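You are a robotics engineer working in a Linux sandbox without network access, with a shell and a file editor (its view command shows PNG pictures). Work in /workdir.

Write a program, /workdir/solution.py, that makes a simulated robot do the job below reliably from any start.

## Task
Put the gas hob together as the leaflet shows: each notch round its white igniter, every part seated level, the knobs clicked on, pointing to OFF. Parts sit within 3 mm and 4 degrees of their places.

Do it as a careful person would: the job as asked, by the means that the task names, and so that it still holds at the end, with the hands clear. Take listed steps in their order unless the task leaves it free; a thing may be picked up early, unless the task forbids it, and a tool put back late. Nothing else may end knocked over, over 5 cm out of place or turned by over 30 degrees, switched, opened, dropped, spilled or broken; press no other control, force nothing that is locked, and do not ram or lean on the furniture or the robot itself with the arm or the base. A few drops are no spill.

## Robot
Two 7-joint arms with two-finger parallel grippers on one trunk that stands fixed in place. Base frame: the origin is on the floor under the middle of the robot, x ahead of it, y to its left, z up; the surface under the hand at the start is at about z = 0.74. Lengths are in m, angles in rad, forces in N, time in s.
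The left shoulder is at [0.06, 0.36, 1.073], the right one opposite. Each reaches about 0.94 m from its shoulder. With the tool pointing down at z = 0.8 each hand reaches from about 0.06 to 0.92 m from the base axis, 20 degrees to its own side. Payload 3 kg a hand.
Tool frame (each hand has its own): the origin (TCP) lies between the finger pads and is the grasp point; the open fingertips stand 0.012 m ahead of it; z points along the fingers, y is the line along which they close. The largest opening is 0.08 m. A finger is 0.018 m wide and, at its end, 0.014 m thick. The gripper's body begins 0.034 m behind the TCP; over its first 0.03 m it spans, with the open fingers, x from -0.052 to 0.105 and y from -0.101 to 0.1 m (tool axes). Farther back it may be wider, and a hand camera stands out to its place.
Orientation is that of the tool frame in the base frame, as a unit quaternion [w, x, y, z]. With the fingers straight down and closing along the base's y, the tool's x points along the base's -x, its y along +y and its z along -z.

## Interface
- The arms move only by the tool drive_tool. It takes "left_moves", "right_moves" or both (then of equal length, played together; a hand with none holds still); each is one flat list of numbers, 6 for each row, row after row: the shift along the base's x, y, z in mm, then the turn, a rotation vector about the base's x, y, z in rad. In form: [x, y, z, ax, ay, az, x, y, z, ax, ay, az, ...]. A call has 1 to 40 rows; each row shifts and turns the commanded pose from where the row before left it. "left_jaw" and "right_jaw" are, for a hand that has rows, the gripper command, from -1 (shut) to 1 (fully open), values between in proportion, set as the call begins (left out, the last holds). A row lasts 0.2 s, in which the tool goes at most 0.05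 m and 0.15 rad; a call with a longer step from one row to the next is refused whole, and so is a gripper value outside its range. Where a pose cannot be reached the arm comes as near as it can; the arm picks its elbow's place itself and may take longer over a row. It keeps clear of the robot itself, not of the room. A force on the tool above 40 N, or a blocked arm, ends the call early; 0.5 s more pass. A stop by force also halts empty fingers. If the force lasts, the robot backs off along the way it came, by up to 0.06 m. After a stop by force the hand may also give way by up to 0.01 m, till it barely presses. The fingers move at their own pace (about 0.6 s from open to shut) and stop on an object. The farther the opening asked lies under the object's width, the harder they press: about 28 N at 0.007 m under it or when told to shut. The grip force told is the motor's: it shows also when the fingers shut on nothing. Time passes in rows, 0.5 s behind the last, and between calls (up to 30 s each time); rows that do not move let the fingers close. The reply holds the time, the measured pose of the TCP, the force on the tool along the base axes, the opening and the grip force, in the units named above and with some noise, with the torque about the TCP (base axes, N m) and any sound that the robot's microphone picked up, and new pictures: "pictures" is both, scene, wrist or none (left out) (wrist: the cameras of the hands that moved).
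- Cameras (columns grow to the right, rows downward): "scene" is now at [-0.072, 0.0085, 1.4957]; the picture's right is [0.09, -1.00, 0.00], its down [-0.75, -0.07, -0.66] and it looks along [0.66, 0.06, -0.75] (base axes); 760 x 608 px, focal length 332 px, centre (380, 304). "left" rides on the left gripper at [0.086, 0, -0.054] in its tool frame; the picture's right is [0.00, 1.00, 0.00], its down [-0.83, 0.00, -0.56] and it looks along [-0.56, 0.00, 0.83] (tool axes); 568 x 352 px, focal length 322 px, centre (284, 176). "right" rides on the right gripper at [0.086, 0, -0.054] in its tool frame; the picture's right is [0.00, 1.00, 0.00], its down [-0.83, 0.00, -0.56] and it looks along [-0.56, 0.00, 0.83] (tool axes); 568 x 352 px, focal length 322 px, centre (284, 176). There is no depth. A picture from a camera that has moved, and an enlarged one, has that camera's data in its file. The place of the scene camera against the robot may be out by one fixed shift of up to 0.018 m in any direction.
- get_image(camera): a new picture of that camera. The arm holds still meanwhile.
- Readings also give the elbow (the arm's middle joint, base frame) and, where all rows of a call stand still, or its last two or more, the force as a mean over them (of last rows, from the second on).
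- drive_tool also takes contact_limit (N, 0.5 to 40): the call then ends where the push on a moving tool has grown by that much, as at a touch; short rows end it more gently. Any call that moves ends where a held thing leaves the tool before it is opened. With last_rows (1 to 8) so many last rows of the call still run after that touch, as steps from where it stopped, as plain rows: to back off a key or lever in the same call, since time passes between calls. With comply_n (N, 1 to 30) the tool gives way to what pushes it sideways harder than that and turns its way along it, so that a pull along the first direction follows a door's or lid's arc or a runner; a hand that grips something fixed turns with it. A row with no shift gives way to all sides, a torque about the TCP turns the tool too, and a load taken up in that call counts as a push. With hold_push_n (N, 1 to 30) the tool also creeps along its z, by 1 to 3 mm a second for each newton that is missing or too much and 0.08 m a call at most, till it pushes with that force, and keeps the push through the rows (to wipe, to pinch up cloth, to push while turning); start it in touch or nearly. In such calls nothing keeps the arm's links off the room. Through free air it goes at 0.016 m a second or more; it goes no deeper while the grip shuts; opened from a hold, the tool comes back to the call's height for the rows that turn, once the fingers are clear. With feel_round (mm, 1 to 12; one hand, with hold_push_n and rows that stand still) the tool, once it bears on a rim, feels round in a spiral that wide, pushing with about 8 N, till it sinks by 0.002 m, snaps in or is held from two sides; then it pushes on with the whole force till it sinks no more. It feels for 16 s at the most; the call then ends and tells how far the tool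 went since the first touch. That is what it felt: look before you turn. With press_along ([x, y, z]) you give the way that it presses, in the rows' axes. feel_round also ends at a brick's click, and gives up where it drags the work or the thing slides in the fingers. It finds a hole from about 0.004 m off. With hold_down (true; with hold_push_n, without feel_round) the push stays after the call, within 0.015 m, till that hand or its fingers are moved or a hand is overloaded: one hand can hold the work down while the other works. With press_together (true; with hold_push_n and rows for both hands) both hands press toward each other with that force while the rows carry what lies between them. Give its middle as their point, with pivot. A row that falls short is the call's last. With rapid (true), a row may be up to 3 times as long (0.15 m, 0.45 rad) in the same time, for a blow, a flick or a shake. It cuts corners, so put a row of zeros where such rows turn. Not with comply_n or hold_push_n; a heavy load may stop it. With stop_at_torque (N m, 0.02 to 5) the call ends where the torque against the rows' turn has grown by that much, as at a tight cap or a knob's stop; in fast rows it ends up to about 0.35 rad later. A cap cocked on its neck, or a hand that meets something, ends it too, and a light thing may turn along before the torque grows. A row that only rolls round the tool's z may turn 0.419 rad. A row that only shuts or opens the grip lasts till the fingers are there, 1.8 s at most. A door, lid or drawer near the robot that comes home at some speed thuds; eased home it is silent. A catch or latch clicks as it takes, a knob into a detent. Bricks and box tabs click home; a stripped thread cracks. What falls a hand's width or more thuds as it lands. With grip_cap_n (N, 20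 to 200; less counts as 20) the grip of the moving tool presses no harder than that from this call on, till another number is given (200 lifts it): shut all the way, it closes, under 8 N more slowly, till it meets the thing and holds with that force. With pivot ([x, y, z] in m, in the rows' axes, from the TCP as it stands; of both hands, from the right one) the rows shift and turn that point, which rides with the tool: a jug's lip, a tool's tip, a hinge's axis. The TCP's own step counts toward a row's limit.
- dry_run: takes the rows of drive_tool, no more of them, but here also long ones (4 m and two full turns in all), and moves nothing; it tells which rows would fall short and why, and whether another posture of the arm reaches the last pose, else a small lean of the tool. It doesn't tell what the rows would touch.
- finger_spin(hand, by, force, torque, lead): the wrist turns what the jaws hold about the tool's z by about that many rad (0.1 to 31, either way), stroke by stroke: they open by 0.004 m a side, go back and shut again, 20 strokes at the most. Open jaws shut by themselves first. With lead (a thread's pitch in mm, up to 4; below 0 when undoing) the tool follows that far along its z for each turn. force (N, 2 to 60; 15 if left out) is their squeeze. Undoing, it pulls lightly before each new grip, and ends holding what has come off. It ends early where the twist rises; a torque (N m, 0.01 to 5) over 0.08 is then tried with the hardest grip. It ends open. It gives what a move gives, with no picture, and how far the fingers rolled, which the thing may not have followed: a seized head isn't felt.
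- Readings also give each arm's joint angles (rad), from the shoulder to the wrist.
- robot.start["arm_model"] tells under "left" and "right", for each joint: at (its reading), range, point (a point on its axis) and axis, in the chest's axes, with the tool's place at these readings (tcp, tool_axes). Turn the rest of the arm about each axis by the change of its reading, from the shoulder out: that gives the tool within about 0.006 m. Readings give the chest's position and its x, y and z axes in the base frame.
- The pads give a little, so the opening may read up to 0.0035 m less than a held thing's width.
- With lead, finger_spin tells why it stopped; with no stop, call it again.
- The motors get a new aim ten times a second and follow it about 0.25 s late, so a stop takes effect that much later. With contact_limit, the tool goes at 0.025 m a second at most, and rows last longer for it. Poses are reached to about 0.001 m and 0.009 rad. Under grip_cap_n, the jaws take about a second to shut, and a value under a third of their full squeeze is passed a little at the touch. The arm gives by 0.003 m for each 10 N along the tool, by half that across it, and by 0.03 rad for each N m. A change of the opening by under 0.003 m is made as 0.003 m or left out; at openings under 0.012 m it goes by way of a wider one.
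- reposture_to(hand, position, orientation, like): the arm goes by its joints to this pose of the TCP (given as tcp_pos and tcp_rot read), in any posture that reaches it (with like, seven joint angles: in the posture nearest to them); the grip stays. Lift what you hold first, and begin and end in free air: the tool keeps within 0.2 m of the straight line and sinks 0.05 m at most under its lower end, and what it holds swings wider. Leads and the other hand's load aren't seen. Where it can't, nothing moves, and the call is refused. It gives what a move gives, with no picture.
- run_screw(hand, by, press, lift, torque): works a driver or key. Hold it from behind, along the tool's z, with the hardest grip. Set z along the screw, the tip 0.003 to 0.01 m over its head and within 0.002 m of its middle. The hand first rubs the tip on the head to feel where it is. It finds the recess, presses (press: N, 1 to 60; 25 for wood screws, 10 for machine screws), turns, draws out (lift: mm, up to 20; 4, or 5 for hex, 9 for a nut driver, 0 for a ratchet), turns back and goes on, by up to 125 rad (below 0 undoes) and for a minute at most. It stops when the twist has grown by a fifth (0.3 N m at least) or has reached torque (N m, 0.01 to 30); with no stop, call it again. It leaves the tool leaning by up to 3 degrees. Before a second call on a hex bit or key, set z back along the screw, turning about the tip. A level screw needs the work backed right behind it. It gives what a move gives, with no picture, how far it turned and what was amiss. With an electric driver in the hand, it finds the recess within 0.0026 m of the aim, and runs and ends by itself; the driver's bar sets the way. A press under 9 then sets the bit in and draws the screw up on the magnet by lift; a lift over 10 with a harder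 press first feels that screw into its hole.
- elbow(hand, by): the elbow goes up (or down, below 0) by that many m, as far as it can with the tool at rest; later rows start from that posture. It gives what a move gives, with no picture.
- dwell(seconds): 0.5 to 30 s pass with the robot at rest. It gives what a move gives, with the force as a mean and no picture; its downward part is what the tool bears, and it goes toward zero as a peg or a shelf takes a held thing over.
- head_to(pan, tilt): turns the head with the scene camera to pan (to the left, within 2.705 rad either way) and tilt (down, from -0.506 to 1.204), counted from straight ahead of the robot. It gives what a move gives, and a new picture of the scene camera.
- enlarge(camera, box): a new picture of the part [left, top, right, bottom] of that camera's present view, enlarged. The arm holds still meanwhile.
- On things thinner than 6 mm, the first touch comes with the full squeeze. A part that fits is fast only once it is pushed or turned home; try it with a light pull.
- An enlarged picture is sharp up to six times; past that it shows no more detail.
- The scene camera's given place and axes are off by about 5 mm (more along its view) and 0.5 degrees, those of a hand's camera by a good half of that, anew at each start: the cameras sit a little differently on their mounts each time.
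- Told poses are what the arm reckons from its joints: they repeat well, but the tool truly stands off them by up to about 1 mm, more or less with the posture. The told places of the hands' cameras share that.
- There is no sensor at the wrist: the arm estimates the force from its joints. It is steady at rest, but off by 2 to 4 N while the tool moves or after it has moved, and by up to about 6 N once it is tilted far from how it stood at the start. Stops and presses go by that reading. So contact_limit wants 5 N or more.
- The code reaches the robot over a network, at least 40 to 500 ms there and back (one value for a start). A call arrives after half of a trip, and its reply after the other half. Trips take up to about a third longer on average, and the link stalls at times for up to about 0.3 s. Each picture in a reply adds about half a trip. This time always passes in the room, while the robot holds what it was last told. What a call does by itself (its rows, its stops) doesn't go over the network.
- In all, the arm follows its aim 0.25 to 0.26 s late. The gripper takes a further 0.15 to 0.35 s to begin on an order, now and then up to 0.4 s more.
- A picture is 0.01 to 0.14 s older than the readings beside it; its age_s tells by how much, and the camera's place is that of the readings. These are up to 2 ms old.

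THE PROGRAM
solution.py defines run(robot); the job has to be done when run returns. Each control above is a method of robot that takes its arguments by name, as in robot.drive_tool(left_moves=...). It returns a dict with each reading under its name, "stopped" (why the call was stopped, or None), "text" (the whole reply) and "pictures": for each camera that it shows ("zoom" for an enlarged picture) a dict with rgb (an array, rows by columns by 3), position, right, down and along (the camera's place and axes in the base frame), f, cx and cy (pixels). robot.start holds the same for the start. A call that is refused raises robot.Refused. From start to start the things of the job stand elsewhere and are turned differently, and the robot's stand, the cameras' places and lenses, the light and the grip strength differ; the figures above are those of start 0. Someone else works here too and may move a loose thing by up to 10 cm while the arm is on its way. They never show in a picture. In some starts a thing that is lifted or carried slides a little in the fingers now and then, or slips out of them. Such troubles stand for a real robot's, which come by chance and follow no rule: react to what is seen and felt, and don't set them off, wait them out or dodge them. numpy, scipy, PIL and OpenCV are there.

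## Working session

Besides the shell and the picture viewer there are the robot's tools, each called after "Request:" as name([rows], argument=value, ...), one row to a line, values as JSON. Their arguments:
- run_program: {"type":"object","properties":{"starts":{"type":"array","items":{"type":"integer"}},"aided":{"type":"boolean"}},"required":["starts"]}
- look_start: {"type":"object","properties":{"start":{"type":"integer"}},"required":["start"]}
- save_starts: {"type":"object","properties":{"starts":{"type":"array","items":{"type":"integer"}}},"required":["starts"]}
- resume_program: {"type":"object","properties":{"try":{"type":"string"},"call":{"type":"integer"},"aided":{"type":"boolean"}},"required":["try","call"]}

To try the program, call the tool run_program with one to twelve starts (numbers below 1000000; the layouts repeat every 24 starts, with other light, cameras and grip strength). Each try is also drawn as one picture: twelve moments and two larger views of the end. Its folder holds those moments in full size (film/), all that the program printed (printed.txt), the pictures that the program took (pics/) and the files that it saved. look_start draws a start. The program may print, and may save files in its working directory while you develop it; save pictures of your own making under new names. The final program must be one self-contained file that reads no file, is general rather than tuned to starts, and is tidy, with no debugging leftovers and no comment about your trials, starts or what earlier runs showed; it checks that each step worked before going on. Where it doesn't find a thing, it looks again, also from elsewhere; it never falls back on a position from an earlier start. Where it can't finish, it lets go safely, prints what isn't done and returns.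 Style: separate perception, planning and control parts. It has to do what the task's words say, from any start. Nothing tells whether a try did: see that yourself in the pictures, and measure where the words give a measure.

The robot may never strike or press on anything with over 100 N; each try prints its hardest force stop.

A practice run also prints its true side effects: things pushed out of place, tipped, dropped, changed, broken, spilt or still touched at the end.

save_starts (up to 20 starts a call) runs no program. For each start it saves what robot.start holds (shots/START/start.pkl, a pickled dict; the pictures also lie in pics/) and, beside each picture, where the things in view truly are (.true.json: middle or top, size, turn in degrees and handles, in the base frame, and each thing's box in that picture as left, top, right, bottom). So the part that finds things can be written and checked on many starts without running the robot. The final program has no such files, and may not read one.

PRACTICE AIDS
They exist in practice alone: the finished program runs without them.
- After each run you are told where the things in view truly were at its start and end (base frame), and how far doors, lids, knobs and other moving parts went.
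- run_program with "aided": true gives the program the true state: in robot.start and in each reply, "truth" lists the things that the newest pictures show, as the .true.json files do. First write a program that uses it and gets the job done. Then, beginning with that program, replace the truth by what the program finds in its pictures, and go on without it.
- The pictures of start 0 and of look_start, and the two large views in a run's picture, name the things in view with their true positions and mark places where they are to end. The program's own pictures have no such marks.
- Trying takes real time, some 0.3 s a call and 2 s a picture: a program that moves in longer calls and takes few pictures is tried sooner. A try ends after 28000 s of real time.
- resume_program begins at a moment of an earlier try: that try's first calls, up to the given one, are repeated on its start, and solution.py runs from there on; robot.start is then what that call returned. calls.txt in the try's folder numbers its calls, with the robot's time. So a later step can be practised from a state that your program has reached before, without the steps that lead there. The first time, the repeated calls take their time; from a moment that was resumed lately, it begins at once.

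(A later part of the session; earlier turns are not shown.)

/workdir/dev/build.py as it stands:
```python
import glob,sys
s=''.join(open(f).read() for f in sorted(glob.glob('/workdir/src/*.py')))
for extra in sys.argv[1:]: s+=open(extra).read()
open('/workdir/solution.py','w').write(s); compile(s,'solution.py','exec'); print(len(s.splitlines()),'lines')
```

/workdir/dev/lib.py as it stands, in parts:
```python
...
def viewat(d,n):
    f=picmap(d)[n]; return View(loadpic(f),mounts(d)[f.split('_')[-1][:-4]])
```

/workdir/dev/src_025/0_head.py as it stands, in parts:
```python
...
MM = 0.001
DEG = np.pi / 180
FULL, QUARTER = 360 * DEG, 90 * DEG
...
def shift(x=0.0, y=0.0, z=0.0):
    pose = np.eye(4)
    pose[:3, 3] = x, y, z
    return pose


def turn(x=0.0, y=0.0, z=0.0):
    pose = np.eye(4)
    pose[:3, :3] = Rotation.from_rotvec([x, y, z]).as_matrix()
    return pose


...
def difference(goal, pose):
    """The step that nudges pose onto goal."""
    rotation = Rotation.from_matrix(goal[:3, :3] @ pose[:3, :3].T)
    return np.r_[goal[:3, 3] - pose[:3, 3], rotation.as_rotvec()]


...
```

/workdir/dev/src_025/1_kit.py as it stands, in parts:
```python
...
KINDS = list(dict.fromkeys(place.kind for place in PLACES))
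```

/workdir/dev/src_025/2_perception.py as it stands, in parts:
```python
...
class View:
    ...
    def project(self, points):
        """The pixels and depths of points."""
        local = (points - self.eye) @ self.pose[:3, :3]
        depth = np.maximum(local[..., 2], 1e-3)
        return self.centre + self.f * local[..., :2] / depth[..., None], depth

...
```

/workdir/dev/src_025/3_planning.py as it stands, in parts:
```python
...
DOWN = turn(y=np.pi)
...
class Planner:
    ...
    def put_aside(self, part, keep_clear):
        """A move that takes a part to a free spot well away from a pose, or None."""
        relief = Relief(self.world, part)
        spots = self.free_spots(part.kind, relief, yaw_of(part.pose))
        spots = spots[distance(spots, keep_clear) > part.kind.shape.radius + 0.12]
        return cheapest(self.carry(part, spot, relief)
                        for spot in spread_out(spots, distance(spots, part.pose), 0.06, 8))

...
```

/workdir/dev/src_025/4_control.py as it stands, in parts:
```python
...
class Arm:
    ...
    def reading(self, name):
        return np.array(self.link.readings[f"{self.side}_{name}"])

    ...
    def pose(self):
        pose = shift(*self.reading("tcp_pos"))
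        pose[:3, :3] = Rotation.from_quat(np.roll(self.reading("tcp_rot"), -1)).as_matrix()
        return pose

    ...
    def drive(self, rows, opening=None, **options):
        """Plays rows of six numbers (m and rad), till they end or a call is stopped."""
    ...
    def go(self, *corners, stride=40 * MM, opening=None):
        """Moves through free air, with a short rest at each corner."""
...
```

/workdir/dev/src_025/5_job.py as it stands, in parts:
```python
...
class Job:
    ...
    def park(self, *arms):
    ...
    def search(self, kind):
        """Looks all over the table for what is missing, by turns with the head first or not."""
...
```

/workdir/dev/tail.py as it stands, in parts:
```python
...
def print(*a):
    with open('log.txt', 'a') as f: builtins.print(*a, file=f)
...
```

```bash
cd /workdir && for s in 32 33 34 35 39; do echo "== $s"; grep -v -E 'MOVE|\] (find_fallen|sight|check_hold|target|seated|inspect) |^    (grip|down) |^calib|REPOSTURE|heard=snap|^found 19|INJECTED|^DROP|^END' runs/028_start$s/log.txt | cut -c1-150; done
```

```text
== 32
    [21] drive_tool row 8 (left hand): the force on the tool passed its limit at 40 N (the readings are from after the stop) heard=None open 9.0 80.0
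TRACE brass inner crown 703.6 299.6 828.5 y86.4 t0.5 -> 704.2 301.0 797.7 y-0.0 t0.0
    [174] drive_tool  heard=thud open 24.6 57.7
TRACE black ring cap 654.3 644.9 835.2 y3.3 t0.2 -> 644.2 694.4 744.5 y-0.1 t7.7
TRACE wok burner cap 598.8 126.9 841.9 y54.4 t0.4 -> 566.6 88.9 781.4 y-0.2 t14.0
TRACE small burner cap 523.8 84.0 825.4 y11.1 t0.4 -> 523.8 86.0 795.7 y0.0 t0.0
TRACE knob bezel 467.1 369.8 814.6 y14.8 t0.2 -> 459.7 318.8 790.7 y-2.6 t29.4
TRACE control knob 533.6 -278.8 820.5 y-17.9 t0.1 -> 531.8 -309.2 739.8 y-18.2 t0.0
TRACE large pan support 557.0 469.0 836.2 y-34.1 t0.3 -> 521.1 525.7 762.4 y71.3 t13.9
    [548] drive_tool  heard=thud open 5.1 48.0
TRACE small pan support 718.2 564.1 847.2 y-0.6 t0.1 -> 719.8 562.6 738.5 y-0.6 t0.2
    [610] drive_tool  heard=thud open 16.4 4.7
TRACE coffee pot ring 436.3 656.8 859.7 y-12.5 t0.5 -> 425.6 726.6 739.3 y-12.1 t0.2
The hob is put together.
ERR -1.0,-0.0 -1.0,-1.0 0.0,0.0 1.0,1.0 -1.0,-0.0 1.0,3.0 -1.0,-0.0 -1.0,0.0 0.0,0.0 1.0,-0.0 -1.0,-0.0 -1.0,-1.0 -0.0,-0.0 -0.0,1.0 -0.0,0.0 0.0,1.0 
== 33
TRACE wok burner base 705.2 200.3 813.7 y11.5 t0.5 -> 706.2 201.2 782.4 y9.9 t0.1
    [77] drive_tool row 5 (left hand): the held thing left the tool heard=None open 0.0 0.0
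Setback with the wok burner base: the left hand didn't arrive: stopped in row 5 (left hand): the held thing left the tool; the commanded pose is now t
TRACE wok burner base 705.8 201.2 814.5 y9.8 t0.0 -> 705.9 201.3 782.5 y10.4 t0.0
TRACE brass inner crown 455.0 -199.8 828.4 y-0.0 t0.0 -> 454.9 -198.4 739.9 y0.0 t0.1
TRACE black ring cap 599.3 648.9 835.0 y-0.5 t0.5 -> 593.9 678.2 739.7 y0.0 t0.2
TRACE wok burner cap 705.1 201.3 841.4 y-78.0 t0.2 -> 690.3 175.5 814.9 y0.0 t8.6
TRACE control knob 507.2 -266.8 820.2 y-13.5 t0.0 -> 593.8 -234.0 740.7 y-24.7 t0.1
TRACE control knob 486.9 -169.3 820.1 y17.0 t0.2 -> 495.0 -241.7 740.3 y20.1 t0.0
TRACE small pan support 618.1 -82.3 847.5 y1.5 t0.2 -> 674.2 -104.0 785.6 y3.0 t32.9
    [616] drive_tool  heard=thud open 16.2 3.4
TRACE coffee pot ring 479.9 429.5 859.2 y16.5 t0.2 -> 477.0 467.0 739.7 y16.2 t0.1
The hob is put together.
ERR -0.0,-1.0 -0.0,0.0 0.0,0.0 1.0,0.0 -0.0,-1.0 1.0,1.0 -1.0,-2.0 -0.0,0.0 1.0,0.0 -1.0,0.0 -0.0,-1.0 -0.0,0.0 -0.0,1.0 1.0,0.0 0.0,1.0 -1.0,0.0
== 34
TRACE wok burner base 704.3 300.9 812.9 y11.0 t0.8 -> 696.2 276.8 789.0 y14.3 t8.6
TRACE small burner crown 523.4 84.2 812.0 y11.3 t0.3 -> 524.5 86.5 781.6 y11.9 t0.2
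TRACE small pan support 524.3 86.5 847.3 y89.6 t0.7 -> 531.7 82.3 780.5 y86.4 t0.8
    [498] drive_tool  heard=thud open 16.4 22.6
TRACE coffee pot ring 431.1 707.9 858.9 y30.0 t0.3 -> 433.3 744.7 739.0 y31.3 t0.1
The hob is put together.
ERR -0.0,1.0 -1.0,0.0 -1.0,0.0 -0.0,1.0 -0.0,2.0 -0.0,-0.0 -0.0,1.0 -0.0,0.0 0.0,0.0 -1.0,-0.0 -1.0,-0.0 -1.0,0.0 -0.0,-0.0 -0.0,-0.0 -0.0,0.0 -1.0,0.
== 35
TRACE wok burner base 618.0 -195.4 812.8 y34.6 t0.2 -> 612.5 -223.8 740.1 y35.1 t0.1
TRACE brass inner crown 633.5 107.8 829.4 y64.3 t0.3 -> 609.3 73.1 780.7 y-0.0 t26.3
NUDGE [0.9 1.6]
TRACE small pan support 790.0 -209.6 770.4 y3.9 t0.0 -> 790.4 -209.7 739.5 y4.0 t0.1
TRACE small burner cap 524.7 -14.5 826.3 y-154.1 t0.2 -> 560.1 -46.8 782.3 y0.1 t10.0
TRACE control knob 532.9 -340.7 820.4 y14.6 t0.0 -> 538.1 -340.4 740.5 y14.7 t0.0
TRACE control knob 522.4 -370.5 820.2 y42.3 t0.2 -> 543.6 -453.4 740.4 y41.3 t0.1
The hob is put together.
ERR -0.0,-1.0 -1.0,0.0 -1.0,0.0 -1.0,0.0 -0.0,-1.0 -1.0,-1.0 -0.0,0.0 -0.0,-1.0 -1.0,0.0 -0.0,1.0 -0.0,-1.0 -0.0,-1.0 -0.0,0.0 -0.0,0.0 -0.0,-1.0 0.0,
== 39
    [23] drive_tool row 8 (left hand): the force on the tool passed its limit at 40 N (the readings are from after the stop) heard=None open 0.0 80.0
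TRACE wok burner base 677.4 161.2 812.2 y10.1 t0.4 -> 669.1 118.1 788.4 y9.5 t3.9
TRACE small burner crown 559.0 -85.4 813.5 y-0.5 t0.5 -> 568.9 -146.2 740.8 y-4.6 t0.3
    [214] drive_tool  heard=thud open 50.5 79.5
TRACE wok burner cap 552.9 -39.4 841.0 y-5.3 t0.3 -> 540.7 -74.7 740.2 y0.0 t0.1
NUDGE [1.1 1.2]
TRACE control knob 479.0 152.5 820.1 y-6.6 t0.4 -> 481.0 109.3 781.2 y-8.6 t0.1
TRACE small pan support 727.1 85.0 821.6 y0.4 t0.6 -> 728.0 91.7 783.2 y0.3 t0.1
The hob is put together.
ERR -0.0,-0.0 -1.0,-1.0 -1.0,0.0 -0.0,1.0 -0.0,-0.0 -1.0,1.0 -0.0,-0.0 -0.0,0.0 0.0,1.0 -1.0,-0.0 -0.0,1.0 -1.0,-1.0 -0.0,1.0 -1.0,0.0 1.0,-2.0 -1.0,-
```

```bash
cd /workdir
grep -h -o "f-t.* t1[0-9][0-9] z.*" runs/0[12]*/log.txt | wc -l; grep -l " t1[0-9][0-9] z" runs/0[12]*/log.txt; grep -n "find_fallen" runs/028_start3[678]/log.txt | grep " t1[0-9][0-9]" | cut -c1-170 | awk 'NR%5==1'; ls runs/028_start36/dbg_3[5-6]* runs/028_start37/dbg_1[89]* runs/028_start38/dbg_31* runs/028_start38/dbg_32*; cat dev/mont.py; cat dev/lib.py
```

```text
109
runs/028_start36/log.txt
runs/028_start37/log.txt
runs/028_start38/log.txt
runs/028_start36/log.txt:158:    [352] find_fallen q0.73 (0.73 0.72) s0.76 d 0.1 -0.1 -0.1 -0.8 0.6 0.0 | f-t -0.3 0.5 -4.2 t180 z[0.74, 0.752]
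runs/028_start37/log.txt:224:    [583] find_fallen q0.56 (0.56 0.56) s0.91 d 0.1 -0.0 -0.0 -0.1 -0.3 -0.0 | f-t -0.4 -0.6 -7.5 t180 z[0.78, 0.799]
runs/028_start38/log.txt:189:    [464] find_fallen q0.70 (0.70 0.69) s0.84 d -0.0 -0.0 -0.0 -0.1 -0.2 -0.0 | f-t 0.2 -0.4 -4.9 t180 z[0.78, 0.792]
runs/028_start36/dbg_352.jpg
runs/028_start36/dbg_355.jpg
runs/028_start36/dbg_363.jpg
runs/028_start37/dbg_187.jpg
runs/028_start37/dbg_189.jpg
runs/028_start37/dbg_197.jpg
runs/028_start38/dbg_317.jpg
runs/028_start38/dbg_319.jpg
runs/028_start38/dbg_324.jpg
import sys
from PIL import Image, ImageDraw
out=sys.argv[1]; cols=int(sys.argv[2]); fs=sys.argv[3:]
ims=[Image.open(f).convert('RGB') for f in fs]
w=max(i.width for i in ims); h=max(i.height for i in ims)
W=Image.new('RGB',(w*cols,h*((len(ims)+cols-1)//cols)))
for k,(f,i) in enumerate(zip(fs,ims)):
    W.paste(i,((k%cols)*w,(k//cols)*h)); ImageDraw.Draw(W).text(((k%cols)*w+3,(k//cols)*h+3),f.split('/')[-1],fill=(255,255,0))
W.save(out); print(W.size)
import glob,json,os,pickle,time,sys
_src=''.join(open(f).read() for f in sorted(glob.glob('/workdir/src/*.py')))
open('/tmp/_all.py','w').write(_src)
exec(compile(_src,'/tmp/_all.py','exec'))
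np.set_printoptions(precision=4,suppress=True,linewidth=200)
def loadpic(path):
    j=json.load(open(path[:-4]+'.json')); j={k:np.array(v) if isinstance(v,list) else v for k,v in j.items()}
    j['rgb']=cv2.imread(path)[:,:,::-1].copy(); return j
def mount0(h):
    c=pickle.load(open('/workdir/dev/cal0.pkl','rb'))[h]; return shift(*c[:3])@turn(*c[3:6])
def overlay(view,items,scale=1,screens=()):
    im=cv2.resize(view.rgb[:,:,::-1],None,fx=scale,fy=scale,interpolation=cv2.INTER_CUBIC)
    for shape,pose in items:
        P=apply(pose,shape.points); s=view.sees(P,[(shape,pose),*screens]); uv=(view.project(P[s])[0]+0.5)*scale-0.5
        for u,v in np.rint(uv).astype(int): im[max(v,0):v+1,max(u,0):u+1]=(0,255,0)
    return im
def desc(p): return '%.4f %.4f %.4f yaw %.2f tilt %.2f'%(*p[:3,3],yaw_of(p)/DEG,tilt_of(p)/DEG)
def refine(build,params,obs,freedom,width=0.5e-3,iters=4,fixed=()):
    """obs: list of [view,pose]; jointly fits shape parameters (mm) and per-view poses"""
    names=[k for k in params if k not in fixed]; params=dict(params)
    for it in range(iters):
        S=build(**params); dP=[]
        for k in names:
            S2=build(**{**params,k:params[k]+1e-4})
            if S2.points.shape!=S.points.shape: S2=build(**{**params,k:params[k]-1e-4}); dP.append((S.points-S2.points)/1e-4)
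            else: dP.append((S2.points-S.points)/1e-4)
        dP=np.array(dP); n=len(names); N=n+6*len(obs); pr=[]
        for v,p in obs:
            e=EdgeProbe(v,S,p,(),4*width); Jp=np.einsum('kij,ij->ik',dP[:,e.seen]@p[:3,:3].T,e.jacobian[:,:3]); e.jacobian=np.c_[Jp,e.jacobian]; pr.append(e)
        x=np.zeros(N); w=width*(0.3/1)**(it/(iters-1))
        for _ in range(10):
            prior=np.r_[np.full(n,1/3.0**2),np.tile(np.maximum(freedom,1e-7)**-2.0,len(obs))]; H=np.diag(prior); g=-prior*x
            for i,e in enumerate(pr):
                ix=np.r_[np.arange(n),n+6*i+np.arange(6)]
                m,miss,b=e.affinity(x[ix],w); m*=0.2/(m.sum(1,keepdims=True)+0.3)/b**2
                H[np.ix_(ix,ix)]+=e.jacobian.T@(e.jacobian*m.sum(1)[:,None]); g[ix]+=e.jacobian.T@(m*miss).sum(1)
            x+=np.linalg.solve(H,g)
        for k,d in zip(names,x): params[k]+=d
        for i,o in enumerate(obs): o[1]=nudged(o[1],x[n+6*i:n+6*i+6])
    sd=np.sqrt(np.diag(np.linalg.inv(H)))[:n]
    print(' '.join('%s=%.2f(%.2f)'%(k,params[k],s) for k,s in zip(names,sd)))
    return params
def truth(s):
    out={}
    for f in glob.glob(f'/workdir/shots/{s%24}/**/*.true.json',recursive=True):
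        for t in json.load(open(f))['things']: out[(t['name'],*t['centre'])]=t
    return list(out.values())
def mounts(d):
    L=open(d+'/log.txt').read().split('\n')
    return {l.split()[1]:nudged(np.eye(4),np.array(l.split()[2:8],float)*freedom_of(1,1,1,1)) for l in L if l.startswith('calib')}
def toolof(v):
    R=np.c_[[0,1,0],[-.83,0,-.56],[-.56,0,.83]]; cam=shift(.086,0,-.054); cam[:3,:3]=R/np.linalg.norm(R,axis=0); return v.told@inverse(cam)
def handviews(d):
    M=mounts(d)
    for f in sorted(glob.glob(d+'/pics/*_left.png')+glob.glob(d+'/pics/*_right.png')):
        yield f,View(loadpic(f),M[f.split('_')[-1][:-4]])
def picmap(d):
    calls=[int(l.split()[0]) for l in open(d+'/calls.txt') if l.split()[-1] in ('get_image','enlarge','head_to')]
    return dict(zip(calls,[f for f in sorted(glob.glob(d+'/pics/*.png'),key=lambda f:int(os.path.basename(f).split('_')[0])) if '/000_' not in f]))
def viewat(d,n):
    f=picmap(d)[n]; return View(loadpic(f),mounts(d)[f.split('_')[-1][:-4]])
```

```bash
cd /workdir && grep -n "black_ring_cap\|MOVE\|DROP" runs/028_start32/log.txt | cut -c1-165 | tail -32; sed -n '163,176p' runs/028_start36/joints.txt | cut -d'|' -f1-3
```

```text
85:    [205] seated confirm black_ring_cap q0.54 (0.54 0.57) s0.83 d -0.6 1.3 -0.8 0.2 0.0 -0.0 | f-t -1.1 0.2 0.8 t0 z[0.804, 0.815]
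89:    [205] seated review black_ring_cap q0.54 (0.54 0.57) s0.83 d -0.6 1.3 -0.8 0.2 0.0 -0.0 | f-t -1.1 0.2 0.8 t0 z[0.804, 0.815]
90:[205] t=369 MOVE left wok burner cap g1 at 420.3 -168.9 740.4 y-0.0 t0.0 cost 2.9 lean 0 head -60 -> wok burner cap
93:DROP wok burner cap 16 29 598.8 126.9 841.9 y54.4 t0.4
97:[226] t=405 MOVE left wok burner cap g1 at 566.6 88.9 781.4 y-0.2 t14.0 cost 3.3 lean 0 head -0 -> wok burner cap
107:    [246] seated review black_ring_cap q0.61 (0.61 0.61) s0.85 d 0.6 2.1 -0.7 0.1 0.2 0.0 | f-t -1.6 -0.1 0.6 t0 z[0.804, 0.815]
110:[246] t=438 MOVE right large burner cap g0 at 757.3 -306.9 740.5 y0.0 t0.0 cost 1.1 lean 15 head 0 -> large burner cap
121:[266] t=473 MOVE right small burner cap g0 at 861.2 -340.2 740.5 y0.0 t0.0 cost 1.2 lean 15 head 0 -> small burner cap
124:DROP small burner cap 25 28 523.8 84.0 825.4 y11.1 t0.4
131:[291] t=517 MOVE left small burner cap g0 at 523.8 86.0 795.7 y0.0 t0.0 cost 1.6 lean 15 head -75 -> small burner cap
142:[313] t=551 MOVE left knob bezel g0 at 396.5 -230.8 740.3 y-0.0 t0.0 cost 0.0 lean 0 head -15 -> left bezel
145:DROP knob bezel 24 30 467.1 369.8 814.6 y14.8 t0.2
149:[335] t=587 MOVE left knob bezel g0 at 459.7 318.8 790.7 y-2.6 t29.4 cost 0.5 lean 8 head -49 -> left bezel
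159:[355] t=619 MOVE left knob bezel g0 at 433.6 -309.1 740.4 y-0.0 t0.0 cost 0.2 lean 8 head -15 -> middle bezel
169:[376] t=654 MOVE right knob bezel g0 at 430.9 -402.0 740.3 y-0.0 t0.0 cost 0.0 lean 0 head 0 -> right bezel
179:[398] t=689 MOVE left control knob g0 at 542.5 -243.0 740.2 y-6.3 t0.1 cost 0.2 lean 8 head -36 -> left knob
192:[421] t=731 MOVE right control knob g0 at 535.2 -306.9 740.0 y-18.9 t0.0 cost 0.2 lean 8 head -4 -> middle knob
195:DROP control knob 4 30 533.6 -278.8 820.5 y-17.9 t0.1
199:[444] t=765 MOVE right control knob g0 at 531.8 -309.2 739.8 y-18.2 t0.0 cost 0.3 lean 8 head 42 -> middle knob
214:[472] t=813 MOVE right control knob g0 at 526.2 -397.0 740.1 y69.2 t0.1 cost 0.1 lean 0 head 69 -> right knob
227:[492] t=848 MOVE left large pan support g0 at 483.7 554.1 738.9 y-5.0 t0.1 cost 0.1 lean 0 head -5 -> pan support of the wok burner
231:DROP large pan support 7 21 557.0 469.0 836.2 y-34.1 t0.3
243:[517] t=890 MOVE left large pan support g0 at 521.1 525.7 762.4 y71.3 t13.9 cost 0.6 lean 0 head -19 -> pan support of the wok burner
252:    [537] seated review black_ring_cap q0.56 (0.56 0.58) s0.77 d 0.6 1.7 -0.9 -0.1 -0.1 -0.0 | f-t -1.3 -0.5 0.9 t0 z[0.804, 0.815]
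257:[537] t=954 MOVE left small pan support g0 at 717.6 563.3 739.7 y-0.4 t0.1 cost 0.0 lean 0 head -0 -> pan support of the large burner
261:DROP small pan support 4 26 718.2 564.1 847.2 y-0.6 t0.1
265:[558] t=992 MOVE left small pan support g0 at 719.8 562.6 738.5 y-0.6 t0.2 cost 0.2 lean 0 head -91 -> pan support of the large burner
277:[578] t=1050 MOVE right small pan support g0 at 842.3 -135.1 740.3 y8.0 t0.1 cost 0.9 lean 15 head 8 -> pan support of the small burner
289:[597] t=1090 MOVE left coffee pot ring g1 at 417.8 769.6 740.1 y-14.8 t0.1 cost 0.3 lean 0 head -15 -> coffee pot ring
293:DROP coffee pot ring 8 34 436.3 656.8 859.7 y-12.5 t0.5
297:[624] t=1130 MOVE left coffee pot ring g1 at 425.6 726.6 739.3 y-12.1 t0.2 cost 0.3 lean 0 head -12 -> coffee pot ring
311:    [648] seated review black_ring_cap q0.56 (0.56 0.58) s0.75 d 0.8 1.8 -0.7 0.1 0.2 0.0 | f-t -1.8 -0.1 1.2 t0 z[0.804, 0.815]
163 | enlar
164 | drive | 0.75 0.72 0.94 -0.44 0.92 -0.08 1.01 0.07 1.23 0.02 
165 | get_i
166 | drive | 0.76 0.72 0.91 -0.45 1.20 -0.03 0.54 -0.03 1.50 -0.49 
167 | drive | 0.76 0.72 0.91 -0.45 1.24 -0.02 0.47 -0.04 1.53 -0.53 
168 | drive | 0.76 0.72 0.91 -0.45 1.26 -0.02 0.44 -0.04 1.55 -0.58 
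169 | drive | 0.76 0.72 0.91 -0.43 1.21 -0.07 0.54 -0.02 1.50 -0.63 
170 | drive | 0.76 0.72 0.90 -0.43 1.29 -0.07 0.40 -0.04 1.56 -0.73 
171 | drive | 0.76 0.72 0.89 -0.41 1.27 -0.08 0.46 -0.07 1.53 -0.87 
172 | drive | 0.76 0.72 0.90 -0.41 1.26 -0.08 0.46 -0.07 1.53 -0.87 
173 | drive | 0.76 0.71 0.89 -0.39 1.28 -0.09 0.46 -0.11 1.51 -1.04 
174 | drive | 0.76 0.71 0.90 -0.37 1.25 -0.13 0.50 -0.07 1.50 -1.04 
175 | drive | 0.80 0.75 0.82 -0.63 1.09 0.19 1.22 -0.43 0.35 -2.84 
176 | get_i
```

```bash
cd /workdir && python3 - <<'E'
exec(open('dev/lib.py').read())
out=[]
for d,n,c,r in (('028_start36',355,(.6287,-.0525,.746),.045),('028_start38',319,(.6994,.0101,.786),.05),('028_start37',189,(.6017,.1176,.79),.035),('028_start37',583,(.6106,.3084,.79),.035),('028_start38',317,(.6994,.0101,.786),.05),('028_start36',363,None,.045)):
    v=viewat('runs/'+d,n)
    if c is None: uv=np.array([284,240]); h=90
    else: uv,dep=v.project(np.array(c)); h=r*v.f/dep
    M=np.array([[400/(2*h),0,200-uv[0]*200/h],[0,400/(2*h),200-uv[1]*200/h]])
    out.append(cv2.warpAffine(v.rgb[:,:,::-1],M,(400,400),flags=cv2.INTER_CUBIC)[::-1,::-1])
im=np.vstack([np.hstack(out[:3]),np.hstack(out[3:])]); im=(255*(im/255)**0.7).astype(np.uint8); cv2.imwrite('/tmp/flip.png',im)
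E
```

```text
(no output)
```

View /tmp/flip.png

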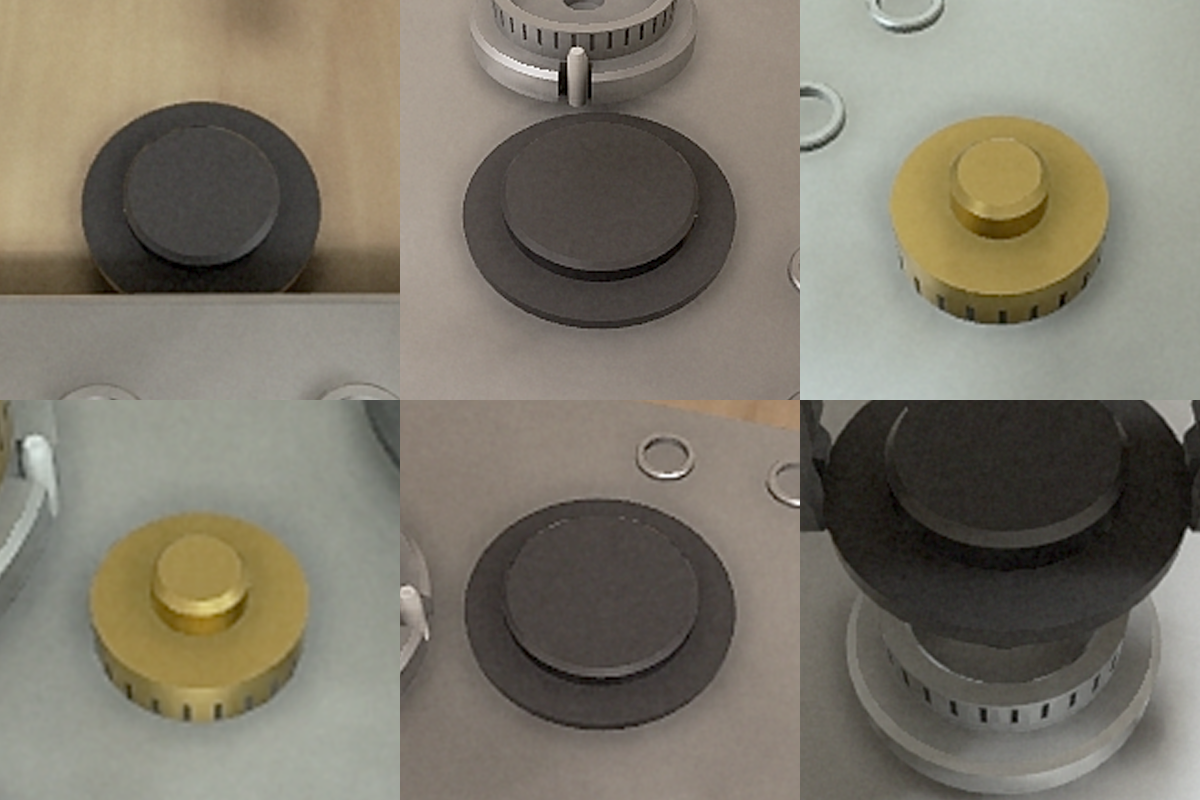

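```bash
cd /workdir && cat > dev/exp_hand.py <<'E'


def run(robot):
    job = Job(robot); job.park(); out = open('log.txt', 'w')
    L, R = job.arms['left'], job.arms['right']
    def J(a): return ' '.join('%.2f' % x for x in a.reading('joint angles')) + ' elbow %.2f %.2f %.2f' % tuple(a.reading('elbow'))
    def line(a, goal):
        step = difference(goal, a.pose); n = int(max(np.linalg.norm(step[:3]) / 0.04, np.linalg.norm(step[3:]) / 0.13)) + 1
        r = a.drive([*[step / n] * n, np.zeros(6)]); m = difference(goal, a.pose)
        return 'miss %.1f mm %.1f deg %s' % (np.linalg.norm(m[:3]) / MM, np.linalg.norm(m[3:]) / DEG, r['stopped'] or '')
    print('range', robot.start['arm_model']['left']['range'], file=out)
    X, Z = 0.55, 1.0
    for a, s in ((L, 1),):
        for h in (-90, -45, 0, 45, 90):
            up = shift(X, s * 0.1, Z + 0.05) @ turn(z=h * DEG) @ DOWN
            try: a.go(up)
            except Setback as e: print(e, file=out)
            flat = shift(X, s * 0.05, Z) @ turn(x=-s * QUARTER) @ turn(z=h * DEG) @ DOWN
            print(a.side, h, line(a, flat), J(a), file=out)
            for lean in (-30, 30):
                print('   lean', lean, line(a, flat @ turn(y=lean * DEG)), J(a), file=out)
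            line(a, flat); print('   back', line(a, up), J(a), file=out, flush=True)
            job.park(a)
    for hl, hr in ((-45, -45), (45, 45), (0, 90)):
        P = {}
        for a, s, h in ((L, 1, hl), (R, -1, hr)):
            P[a] = shift(X, 0, Z) @ turn(x=-s * QUARTER) @ turn(z=h * DEG) @ DOWN
            a.go(shift(X, s * 0.25, Z + 0.05) @ turn(z=h * DEG) @ DOWN, opening=45)
            print(a.side, h, line(a, P[a] @ shift(z=-0.08)), J(a), file=out)
        print(' dot', P[L][:3, 1] @ P[R][:3, 1], file=out)
        print(' L in', line(L, P[L] @ shift(z=-0.006)), file=out)
        r = R.drive(np.tile([0, 0.0074, 0, 0, 0, 0], 10), contact_limit=7, pictures='both'); print(' R in', R.pose[:3, 3], L.pose[:3, 3], r['text'][:300], file=out, flush=True)
        for a, s, h in ((L, 1, hl), (R, -1, hr)):
            line(a, P[a] @ shift(z=-0.08))
        for a, s, h in ((L, 1, hl), (R, -1, hr)):
            line(a, shift(X, s * 0.25, Z + 0.05) @ turn(z=h * DEG) @ DOWN)
        job.park()
E
python3 dev/build.py dev/exp_hand.py
```

```text
1923 lines
```

Request:
run_program(starts=[0], aided=true)

```text
start 0: the program ran to its end; ended at 226 s after 74 calls; force stops 0; side effects: none; picture: runs/029_start0/film.png
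truly, at the start (base frame, m): wok burner base middle [0.664, -0.23, 0.752], turned -58.0 degrees; brass flame ring middle [0.781, 0.656, 0.748], turned -101.0 degrees; black ring cap middle [0.636, 0.69, 0.745], turned -100.0 degrees; brass inner crown middle [0.474, -0.2, 0.749], turned -64.0 degrees; wok burner cap middle [0.502, -0.269, 0.746], turned -93.0 degrees; large burner crown middle [0.64, -0.365, 0.75], turned -128.0 degrees; large burner cap middle [0.764, -0.434, 0.746], turned -95.0 degrees; small burner crown middle [0.615, -0.474, 0.75], turned -120.0 degrees; small burner cap middle [0.901, -0.4, 0.746], turned -93.0 degrees; knob bezel middle [0.416, -0.306, 0.744], turned -108.0 degrees; knob bezel middle [0.429, -0.408, 0.744], turned -94.0 degrees; knob bezel middle [0.434, -0.491, 0.744], turned -108.0 degrees; large pan support middle [0.518, 0.449, 0.768], turned -84.0 degrees; small pan support middle [0.844, 0.451, 0.768], turned -69.0 degrees; small pan support middle [0.909, -0.244, 0.768], turned -78.0 degrees; coffee pot ring middle [0.483, 0.642, 0.746], turned -89.0 degrees
truly, at the end (base frame, m): wok burner base middle [0.664, -0.23, 0.752], turned -58.0 degrees; brass flame ring middle [0.781, 0.656, 0.748], turned -101.0 degrees; black ring cap middle [0.636, 0.69, 0.745], turned -100.0 degrees; brass inner crown middle [0.474, -0.2, 0.749], turned -64.0 degrees; wok burner cap middle [0.502, -0.269, 0.746], turned -93.0 degrees; large burner crown middle [0.64, -0.365, 0.75], turned -128.0 degrees; large burner cap middle [0.764, -0.434, 0.746], turned -95.0 degrees; small burner crown middle [0.615, -0.474, 0.75], turned -120.0 degrees; small burner cap middle [0.901, -0.4, 0.746], turned -93.0 degrees; knob bezel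 middle [0.416, -0.306, 0.744], turned -108.0 degrees; knob bezel middle [0.429, -0.408, 0.744], turned -94.0 degrees; knob bezel middle [0.434, -0.491, 0.744], turned -108.0 degrees; large pan support middle [0.518, 0.449, 0.768], turned -84.0 degrees; small pan support middle [0.844, 0.451, 0.768], turned -69.0 degrees; small pan support middle [0.909, -0.244, 0.768], turned -78.0 degrees; coffee pot ring middle [0.483, 0.642, 0.746], turned -89.0 degrees
```

```bash
cd /workdir && cat runs/029*/log.txt | cut -c1-330; ls runs/029*/pics | grep png
```

```text
range [[-2.86234, 2.86234], [-1.72788, 1.72788], [-2.86234, 2.86234], [0.10472, 3.03687], [-2.86234, 2.86234], [-0.57596, 3.12414], [-3.64774, 2.07694]]
left -90 miss 0.7 mm 0.0 deg  0.35 0.31 -0.13 2.25 1.78 1.48 -2.57 elbow 0.23 0.31 1.35
   lean -30 miss 1.1 mm 0.2 deg  0.23 0.58 -0.03 2.17 1.97 1.99 -2.73 elbow 0.30 0.31 1.29
   lean 30 miss 0.7 mm 0.6 deg  0.46 0.14 -0.11 2.24 1.44 0.98 -2.24 elbow 0.18 0.31 1.37
   back miss 1.0 mm 0.2 deg  0.53 0.04 -0.05 2.08 0.00 1.02 -1.09 elbow 0.14 0.31 1.39
left -45 miss 1.2 mm 0.2 deg  0.23 0.31 -0.00 2.25 1.76 1.45 -1.79 elbow 0.23 0.32 1.35
   lean -30 miss 0.6 mm 0.3 deg  0.23 0.37 0.05 2.42 2.30 1.69 -2.02 elbow 0.24 0.31 1.34
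   lean 30 miss 0.4 mm 0.4 deg  0.32 0.34 -0.08 2.01 1.23 1.44 -1.49 elbow 0.24 0.31 1.34
   back miss 1.1 mm 0.3 deg  0.46 0.04 0.03 2.07 -0.00 1.03 -0.29 elbow 0.14 0.32 1.39
left 0 miss 1.3 mm 0.2 deg  0.19 0.30 0.04 2.26 1.76 1.44 -1.00 elbow 0.23 0.32 1.35
   lean -30 miss 0.8 mm 0.3 deg  0.26 0.14 0.12 2.48 2.40 1.15 -1.23 elbow 0.18 0.32 1.37
   lean 30 miss 0.5 mm 0.2 deg  0.15 0.55 0.04 1.86 1.30 1.78 -0.87 elbow 0.29 0.32 1.30
   back miss 1.3 mm 0.3 deg  0.37 0.04 0.12 2.08 -0.00 1.02 0.49 elbow 0.15 0.32 1.38
left 45 miss 1.3 mm 0.2 deg  0.09 0.31 0.15 2.25 1.74 1.41 -0.22 elbow 0.23 0.33 1.35
   lean -30 miss 1.0 mm 0.3 deg  0.22 0.08 0.21 2.37 2.00 0.77 -0.20 elbow 0.16 0.32 1.38
   lean 30 miss 0.8 mm 0.3 deg  0.01 0.66 0.18 1.93 1.52 1.91 -0.25 elbow 0.32 0.34 1.27
   back miss 1.0 mm 0.2 deg  0.29 0.04 0.20 2.07 -0.01 1.03 1.28 elbow 0.15 0.32 1.39
left 90 miss 1.7 mm 0.0 deg  -0.02 0.31 0.27 2.25 1.72 1.38 0.56 elbow 0.23 0.34 1.35
   lean -30 miss 0.6 mm 0.1 deg  0.10 0.14 0.27 2.25 1.40 0.93 0.91 elbow 0.18 0.33 1.37
   lean 30 miss 1.2 mm 0.1 deg  -0.08 0.61 0.29 2.16 1.84 1.85 0.38 elbow 0.31 0.36 1.29
   back miss 0.6 mm 0.5 deg  0.23 0.04 0.27 2.08 -0.02 1.02 2.08 elbow 0.15 0.32 1.39
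left -45 miss 2.0 mm 0.2 deg  -0.17 0.31 0.35 2.27 1.65 1.40 -1.79 elbow 0.23 0.36 1.35
right -45 miss 0.6 mm 0.3 deg  0.00 0.29 0.17 2.27 1.68 1.44 -0.22 elbow 0.23 -0.35 1.35
 dot 1.9967346175427393e-16
 L in miss 0.9 mm 0.2 deg 
 R in [ 0.5496 -0.006   1.0004] [0.5494 0.0052 0.9997] clock: 137.3
left_tcp_pos: [0.5494, 0.0052, 0.9997]
left_tcp_rot: [-0.271, -0.272, -0.653, 0.653]
left_force: [-4.5, -3.9, -0.4]
left_wrist_torque: [0.2, -0.05, 0.55]
left_opening: 0.045
left_finger_force: 0.1
left_joint angles: [-0.07, 0.365, 0.417, 2.203, 1.761, 1.276, -1.806]
left_elbow: [0.2448,
left 45 miss 2.0 mm 0.2 deg  -0.35 0.34 0.53 2.27 1.61 1.34 -0.23 elbow 0.24 0.38 1.35
right 45 miss 0.8 mm 0.3 deg  0.19 0.29 -0.03 2.27 1.71 1.49 -1.79 elbow 0.23 -0.33 1.35
 dot 1.9967346175427393e-16
 L in miss 0.8 mm 0.4 deg 
 R in [ 0.5496 -0.0064  0.9997] [0.5495 0.0059 1.    ] clock: 172.4
left_tcp_pos: [0.5495, 0.0059, 1.0]
left_tcp_rot: [0.272, 0.274, -0.652, 0.653]
left_force: [-4.1, -2.1, -1.5]
left_wrist_torque: [-0.06, 0.04, 0.45]
left_opening: 0.045
left_finger_force: 0.0
left_joint angles: [-0.236, 0.396, 0.593, 2.203, 1.724, 1.215, -0.237]
left_elbow: [0.251, 0.3
left 0 miss 0.8 mm 0.5 deg  -0.20 0.32 0.38 2.27 1.64 1.39 -1.01 elbow 0.24 0.37 1.35
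right 90 miss 1.7 mm 0.2 deg  0.30 0.29 -0.15 2.27 1.73 1.52 -2.57 elbow 0.23 -0.32 1.35
 dot -2.220446049250313e-16
 L in miss 0.7 mm 0.3 deg 
 R in [ 0.5498 -0.0068  1.0007] [0.5499 0.0057 1.    ] clock: 209.2
left_tcp_pos: [0.5499, 0.0057, 1.0]
left_tcp_rot: [0.0, 0.001, 0.709, -0.705]
left_force: [-4.8, -4.0, -0.8]
left_wrist_torque: [0.21, -0.04, 0.72]
left_opening: 0.045
left_finger_force: 0.0
left_joint angles: [-0.14, 0.374, 0.492, 2.203, 1.745, 1.246, -1.023]
left_elbow: [0.2459, 0.347
000_left.png
000_right.png
000_scene.png
062_right.png
062_scene.png
077_right.png
077_scene.png
091_right.png
091_scene.png
```

```bash
cd /workdir && python3 dev/mont.py /tmp/m.png 2 runs/029_start0/pics/091_scene.png runs/029_start0/pics/091_right.png
```

```text
(1520, 608)
```

View /tmp/m.png

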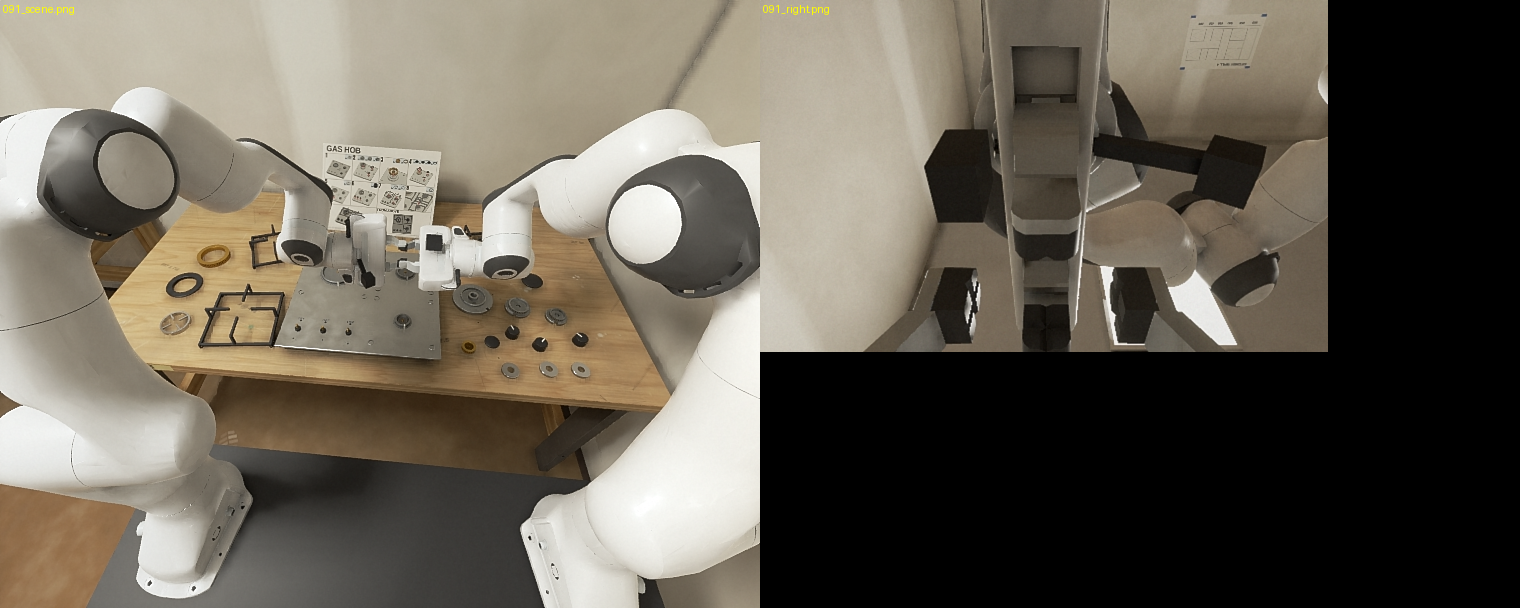

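```bash
cd /workdir && python3 - <<'E'
import glob,re,numpy as np,collections
D=collections.defaultdict(list)
for f in sorted(glob.glob('runs/02[2-8]*/log.txt')):
    for l in open(f):
        m=re.search(r'seated (\w+) (\w+) q([\d.]+).* d (\S+) (\S+) (\S+)',l)
        if m and float(m[3])>0.3: D[m[2]].append((np.hypot(float(m[4]),float(m[5])),m[1],f.split('/')[1]))
for k,v in D.items():
    r=np.array([x[0] for x in v if x[1]=='review'])
    print('%-20s n=%d  p50 %.1f p90 %.1f  >1.8: %s'%(k,len(r),np.median(r),np.percentile(r,90),' '.join('%.1f(%s)'%(x[0],x[2][1:3]+'_'+x[2][9:]) for x in v if x[1]=='review' and x[0]>1.8)))
E
grep -h ^ERR runs/02[2358]*/log.txt | python3 -c "
import sys,numpy as np
R=[]
for l in sys.stdin:
    R.append([np.hypot(*map(float,x.split(','))) if ',' in x else np.nan for x in l.split()[1:]])
R=np.array([r for r in R if len(r)==16]); np.set_printoptions(precision=1,linewidth=200); print(len(R)); print(np.nanmean(R,0)); print(np.nanmax(R,0)); print((R>2.1).sum(0))"
```

```text
wok_burner_base      n=37  p50 0.4 p90 0.9  >1.8: 
large_burner_crown   n=44  p50 0.7 p90 0.9  >1.8: 
small_burner_crown   n=46  p50 0.7 p90 1.1  >1.8: 
brass_flame_ring     n=82  p50 0.7 p90 1.1  >1.8: 
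brass_inner_crown    n=80  p50 1.3 p90 2.0  >1.8: 2.0(22_6) 2.0(23_11) 1.8(23_13) 1.8(23_16) 1.9(23_20) 1.8(27_102) 1.8(27_96) 2.0(27_97) 1.9(27_98) 1.9(28_33) 2.2(28_35) 1.8(28_36) 2.6(28_37) 2.8(28_37) 3.2(28_37) 6.0(28_37) 6.3(28_37)
black_ring_cap       n=145  p50 0.9 p90 1.5  >1.8: 2.0(25_26) 2.1(27_102) 1.9(27_102) 2.2(28_32) 1.8(28_32) 2.0(28_32)
wok_burner_cap       n=104  p50 0.9 p90 1.5  >1.8: 1.8(25_26) 2.4(28_33) 2.1(28_33) 1.8(28_34)
large_burner_cap     n=106  p50 0.6 p90 1.3  >1.8: 2.7(23_11) 2.0(27_102) 2.1(27_102)
small_burner_cap     n=138  p50 0.8 p90 1.5  >1.8: 2.0(22_1) 2.1(22_1) 2.0(22_3) 2.5(22_6) 1.8(22_7) 1.9(23_14) 1.9(27_97)
knob_bezel           n=312  p50 0.7 p90 1.0  >1.8: 2.4(28_32)
control_knob         n=208  p50 0.4 p90 0.7  >1.8: 1.8(27_102)
large_pan_support    n=68  p50 0.6 p90 1.3  >1.8: 
small_pan_support    n=103  p50 0.6 p90 1.3  >1.8: 
coffee_pot_ring      n=68  p50 0.8 p90 1.7  >1.8: 1.8(23_15) 1.9(25_21) 1.8(27_102) 2.3(27_102) 2.1(27_99) 1.8(27_99)
21
[1.  0.7 0.6 0.9 1.3 1.1 1.1 0.7 0.7 1.  1.  1.  0.7 0.8 0.4 0.9]
[1.4 1.4 1.4 1.4 5.1 2.2 2.2 1.4 2.  1.4 1.4 1.4 1.4 1.4 2.2 1.4]
[0 0 0 0 1 1 2 0 0 0 0 0 0 0 1 0]
```

```bash
cd /workdir && cat dev/stats.py; python3 - <<'E'
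import glob,re,numpy as np,collections
exec(open('dev/lib.py').read())
K={k.name.replace(' ','_'):k for k in KINDS}; C=collections.Counter(); n=0; runs=0
for f in sorted(glob.glob('runs/02[2357]*/log.txt')):
    runs+=1
    for l in open(f):
        m=re.search(r'seated review (\w+) q([\d.]+).* d (\S+) (\S+) (\S+) (\S+) (\S+) (\S+)',l)
        if m and float(m[2])>0.3:
            k=K[m[1]]; x,y,z,a,b,c=map(float,m.groups()[2:]); n+=1
            s={'off':np.hypot(x,y)/3,'z':abs(z)/3,'tilt':np.hypot(a,b)*DEG/min(4*DEG,2*MM/k.shape.radius),'tw':bool(k.period)*abs(c)/(1.6 if k.square else 3)}
            w=max(s,key=s.get)
            if s[w]>0.7: C[m[1],w,'%.1f'%(np.floor(min(s[w],0.9)*10)/10)]+=1
print(runs,n); print(sorted(C.items()))
E
```

```text
import os,glob,re,sys,collections,numpy as np
np.set_printoptions(precision=1,suppress=True,linewidth=200)
D=collections.defaultdict(list)
for f in [f for p in sys.argv[2:] for f in glob.glob(f'/workdir/runs/{p}_*/log.txt')]:
    for l in open(f):
        m=re.search(r'seated '+sys.argv[1]+r' (\S+) q(\S+) .* d (\S+) (\S+) (\S+) (\S+) (\S+) (\S+)',l)
        if m: D[m[1]].append([float(x) for x in m.groups()[1:]])
for k,v in D.items():
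    v=np.array(v); s=lambda x:np.sort(x)[-3:]
    print('%-20s n%d qmin %s off %s z %s tilt %s yaw %s'%(k,len(v),np.sort(v[:,0])[:3]*100,s(np.hypot(v[:,1],v[:,2])),s(abs(v[:,3])),s(np.hypot(v[:,4],v[:,5])),s(abs(v[:,6]))))
if os.environ.get('MEAN'):
    for k,v in D.items(): print('%-20s'%k,np.median(v,0)[1:],np.std(v,0)[1:])
32 1252
[(('coffee_pot_ring', 'off', '0.7'), 1), (('large_burner_cap', 'tilt', '0.9'), 1), (('small_burner_cap', 'off', '0.7'), 1), (('small_burner_cap', 'off', '0.8'), 1), (('wok_burner_cap', 'tilt', '0.8'), 1), (('wok_burner_cap', 'z', '0.7'), 1)]
```

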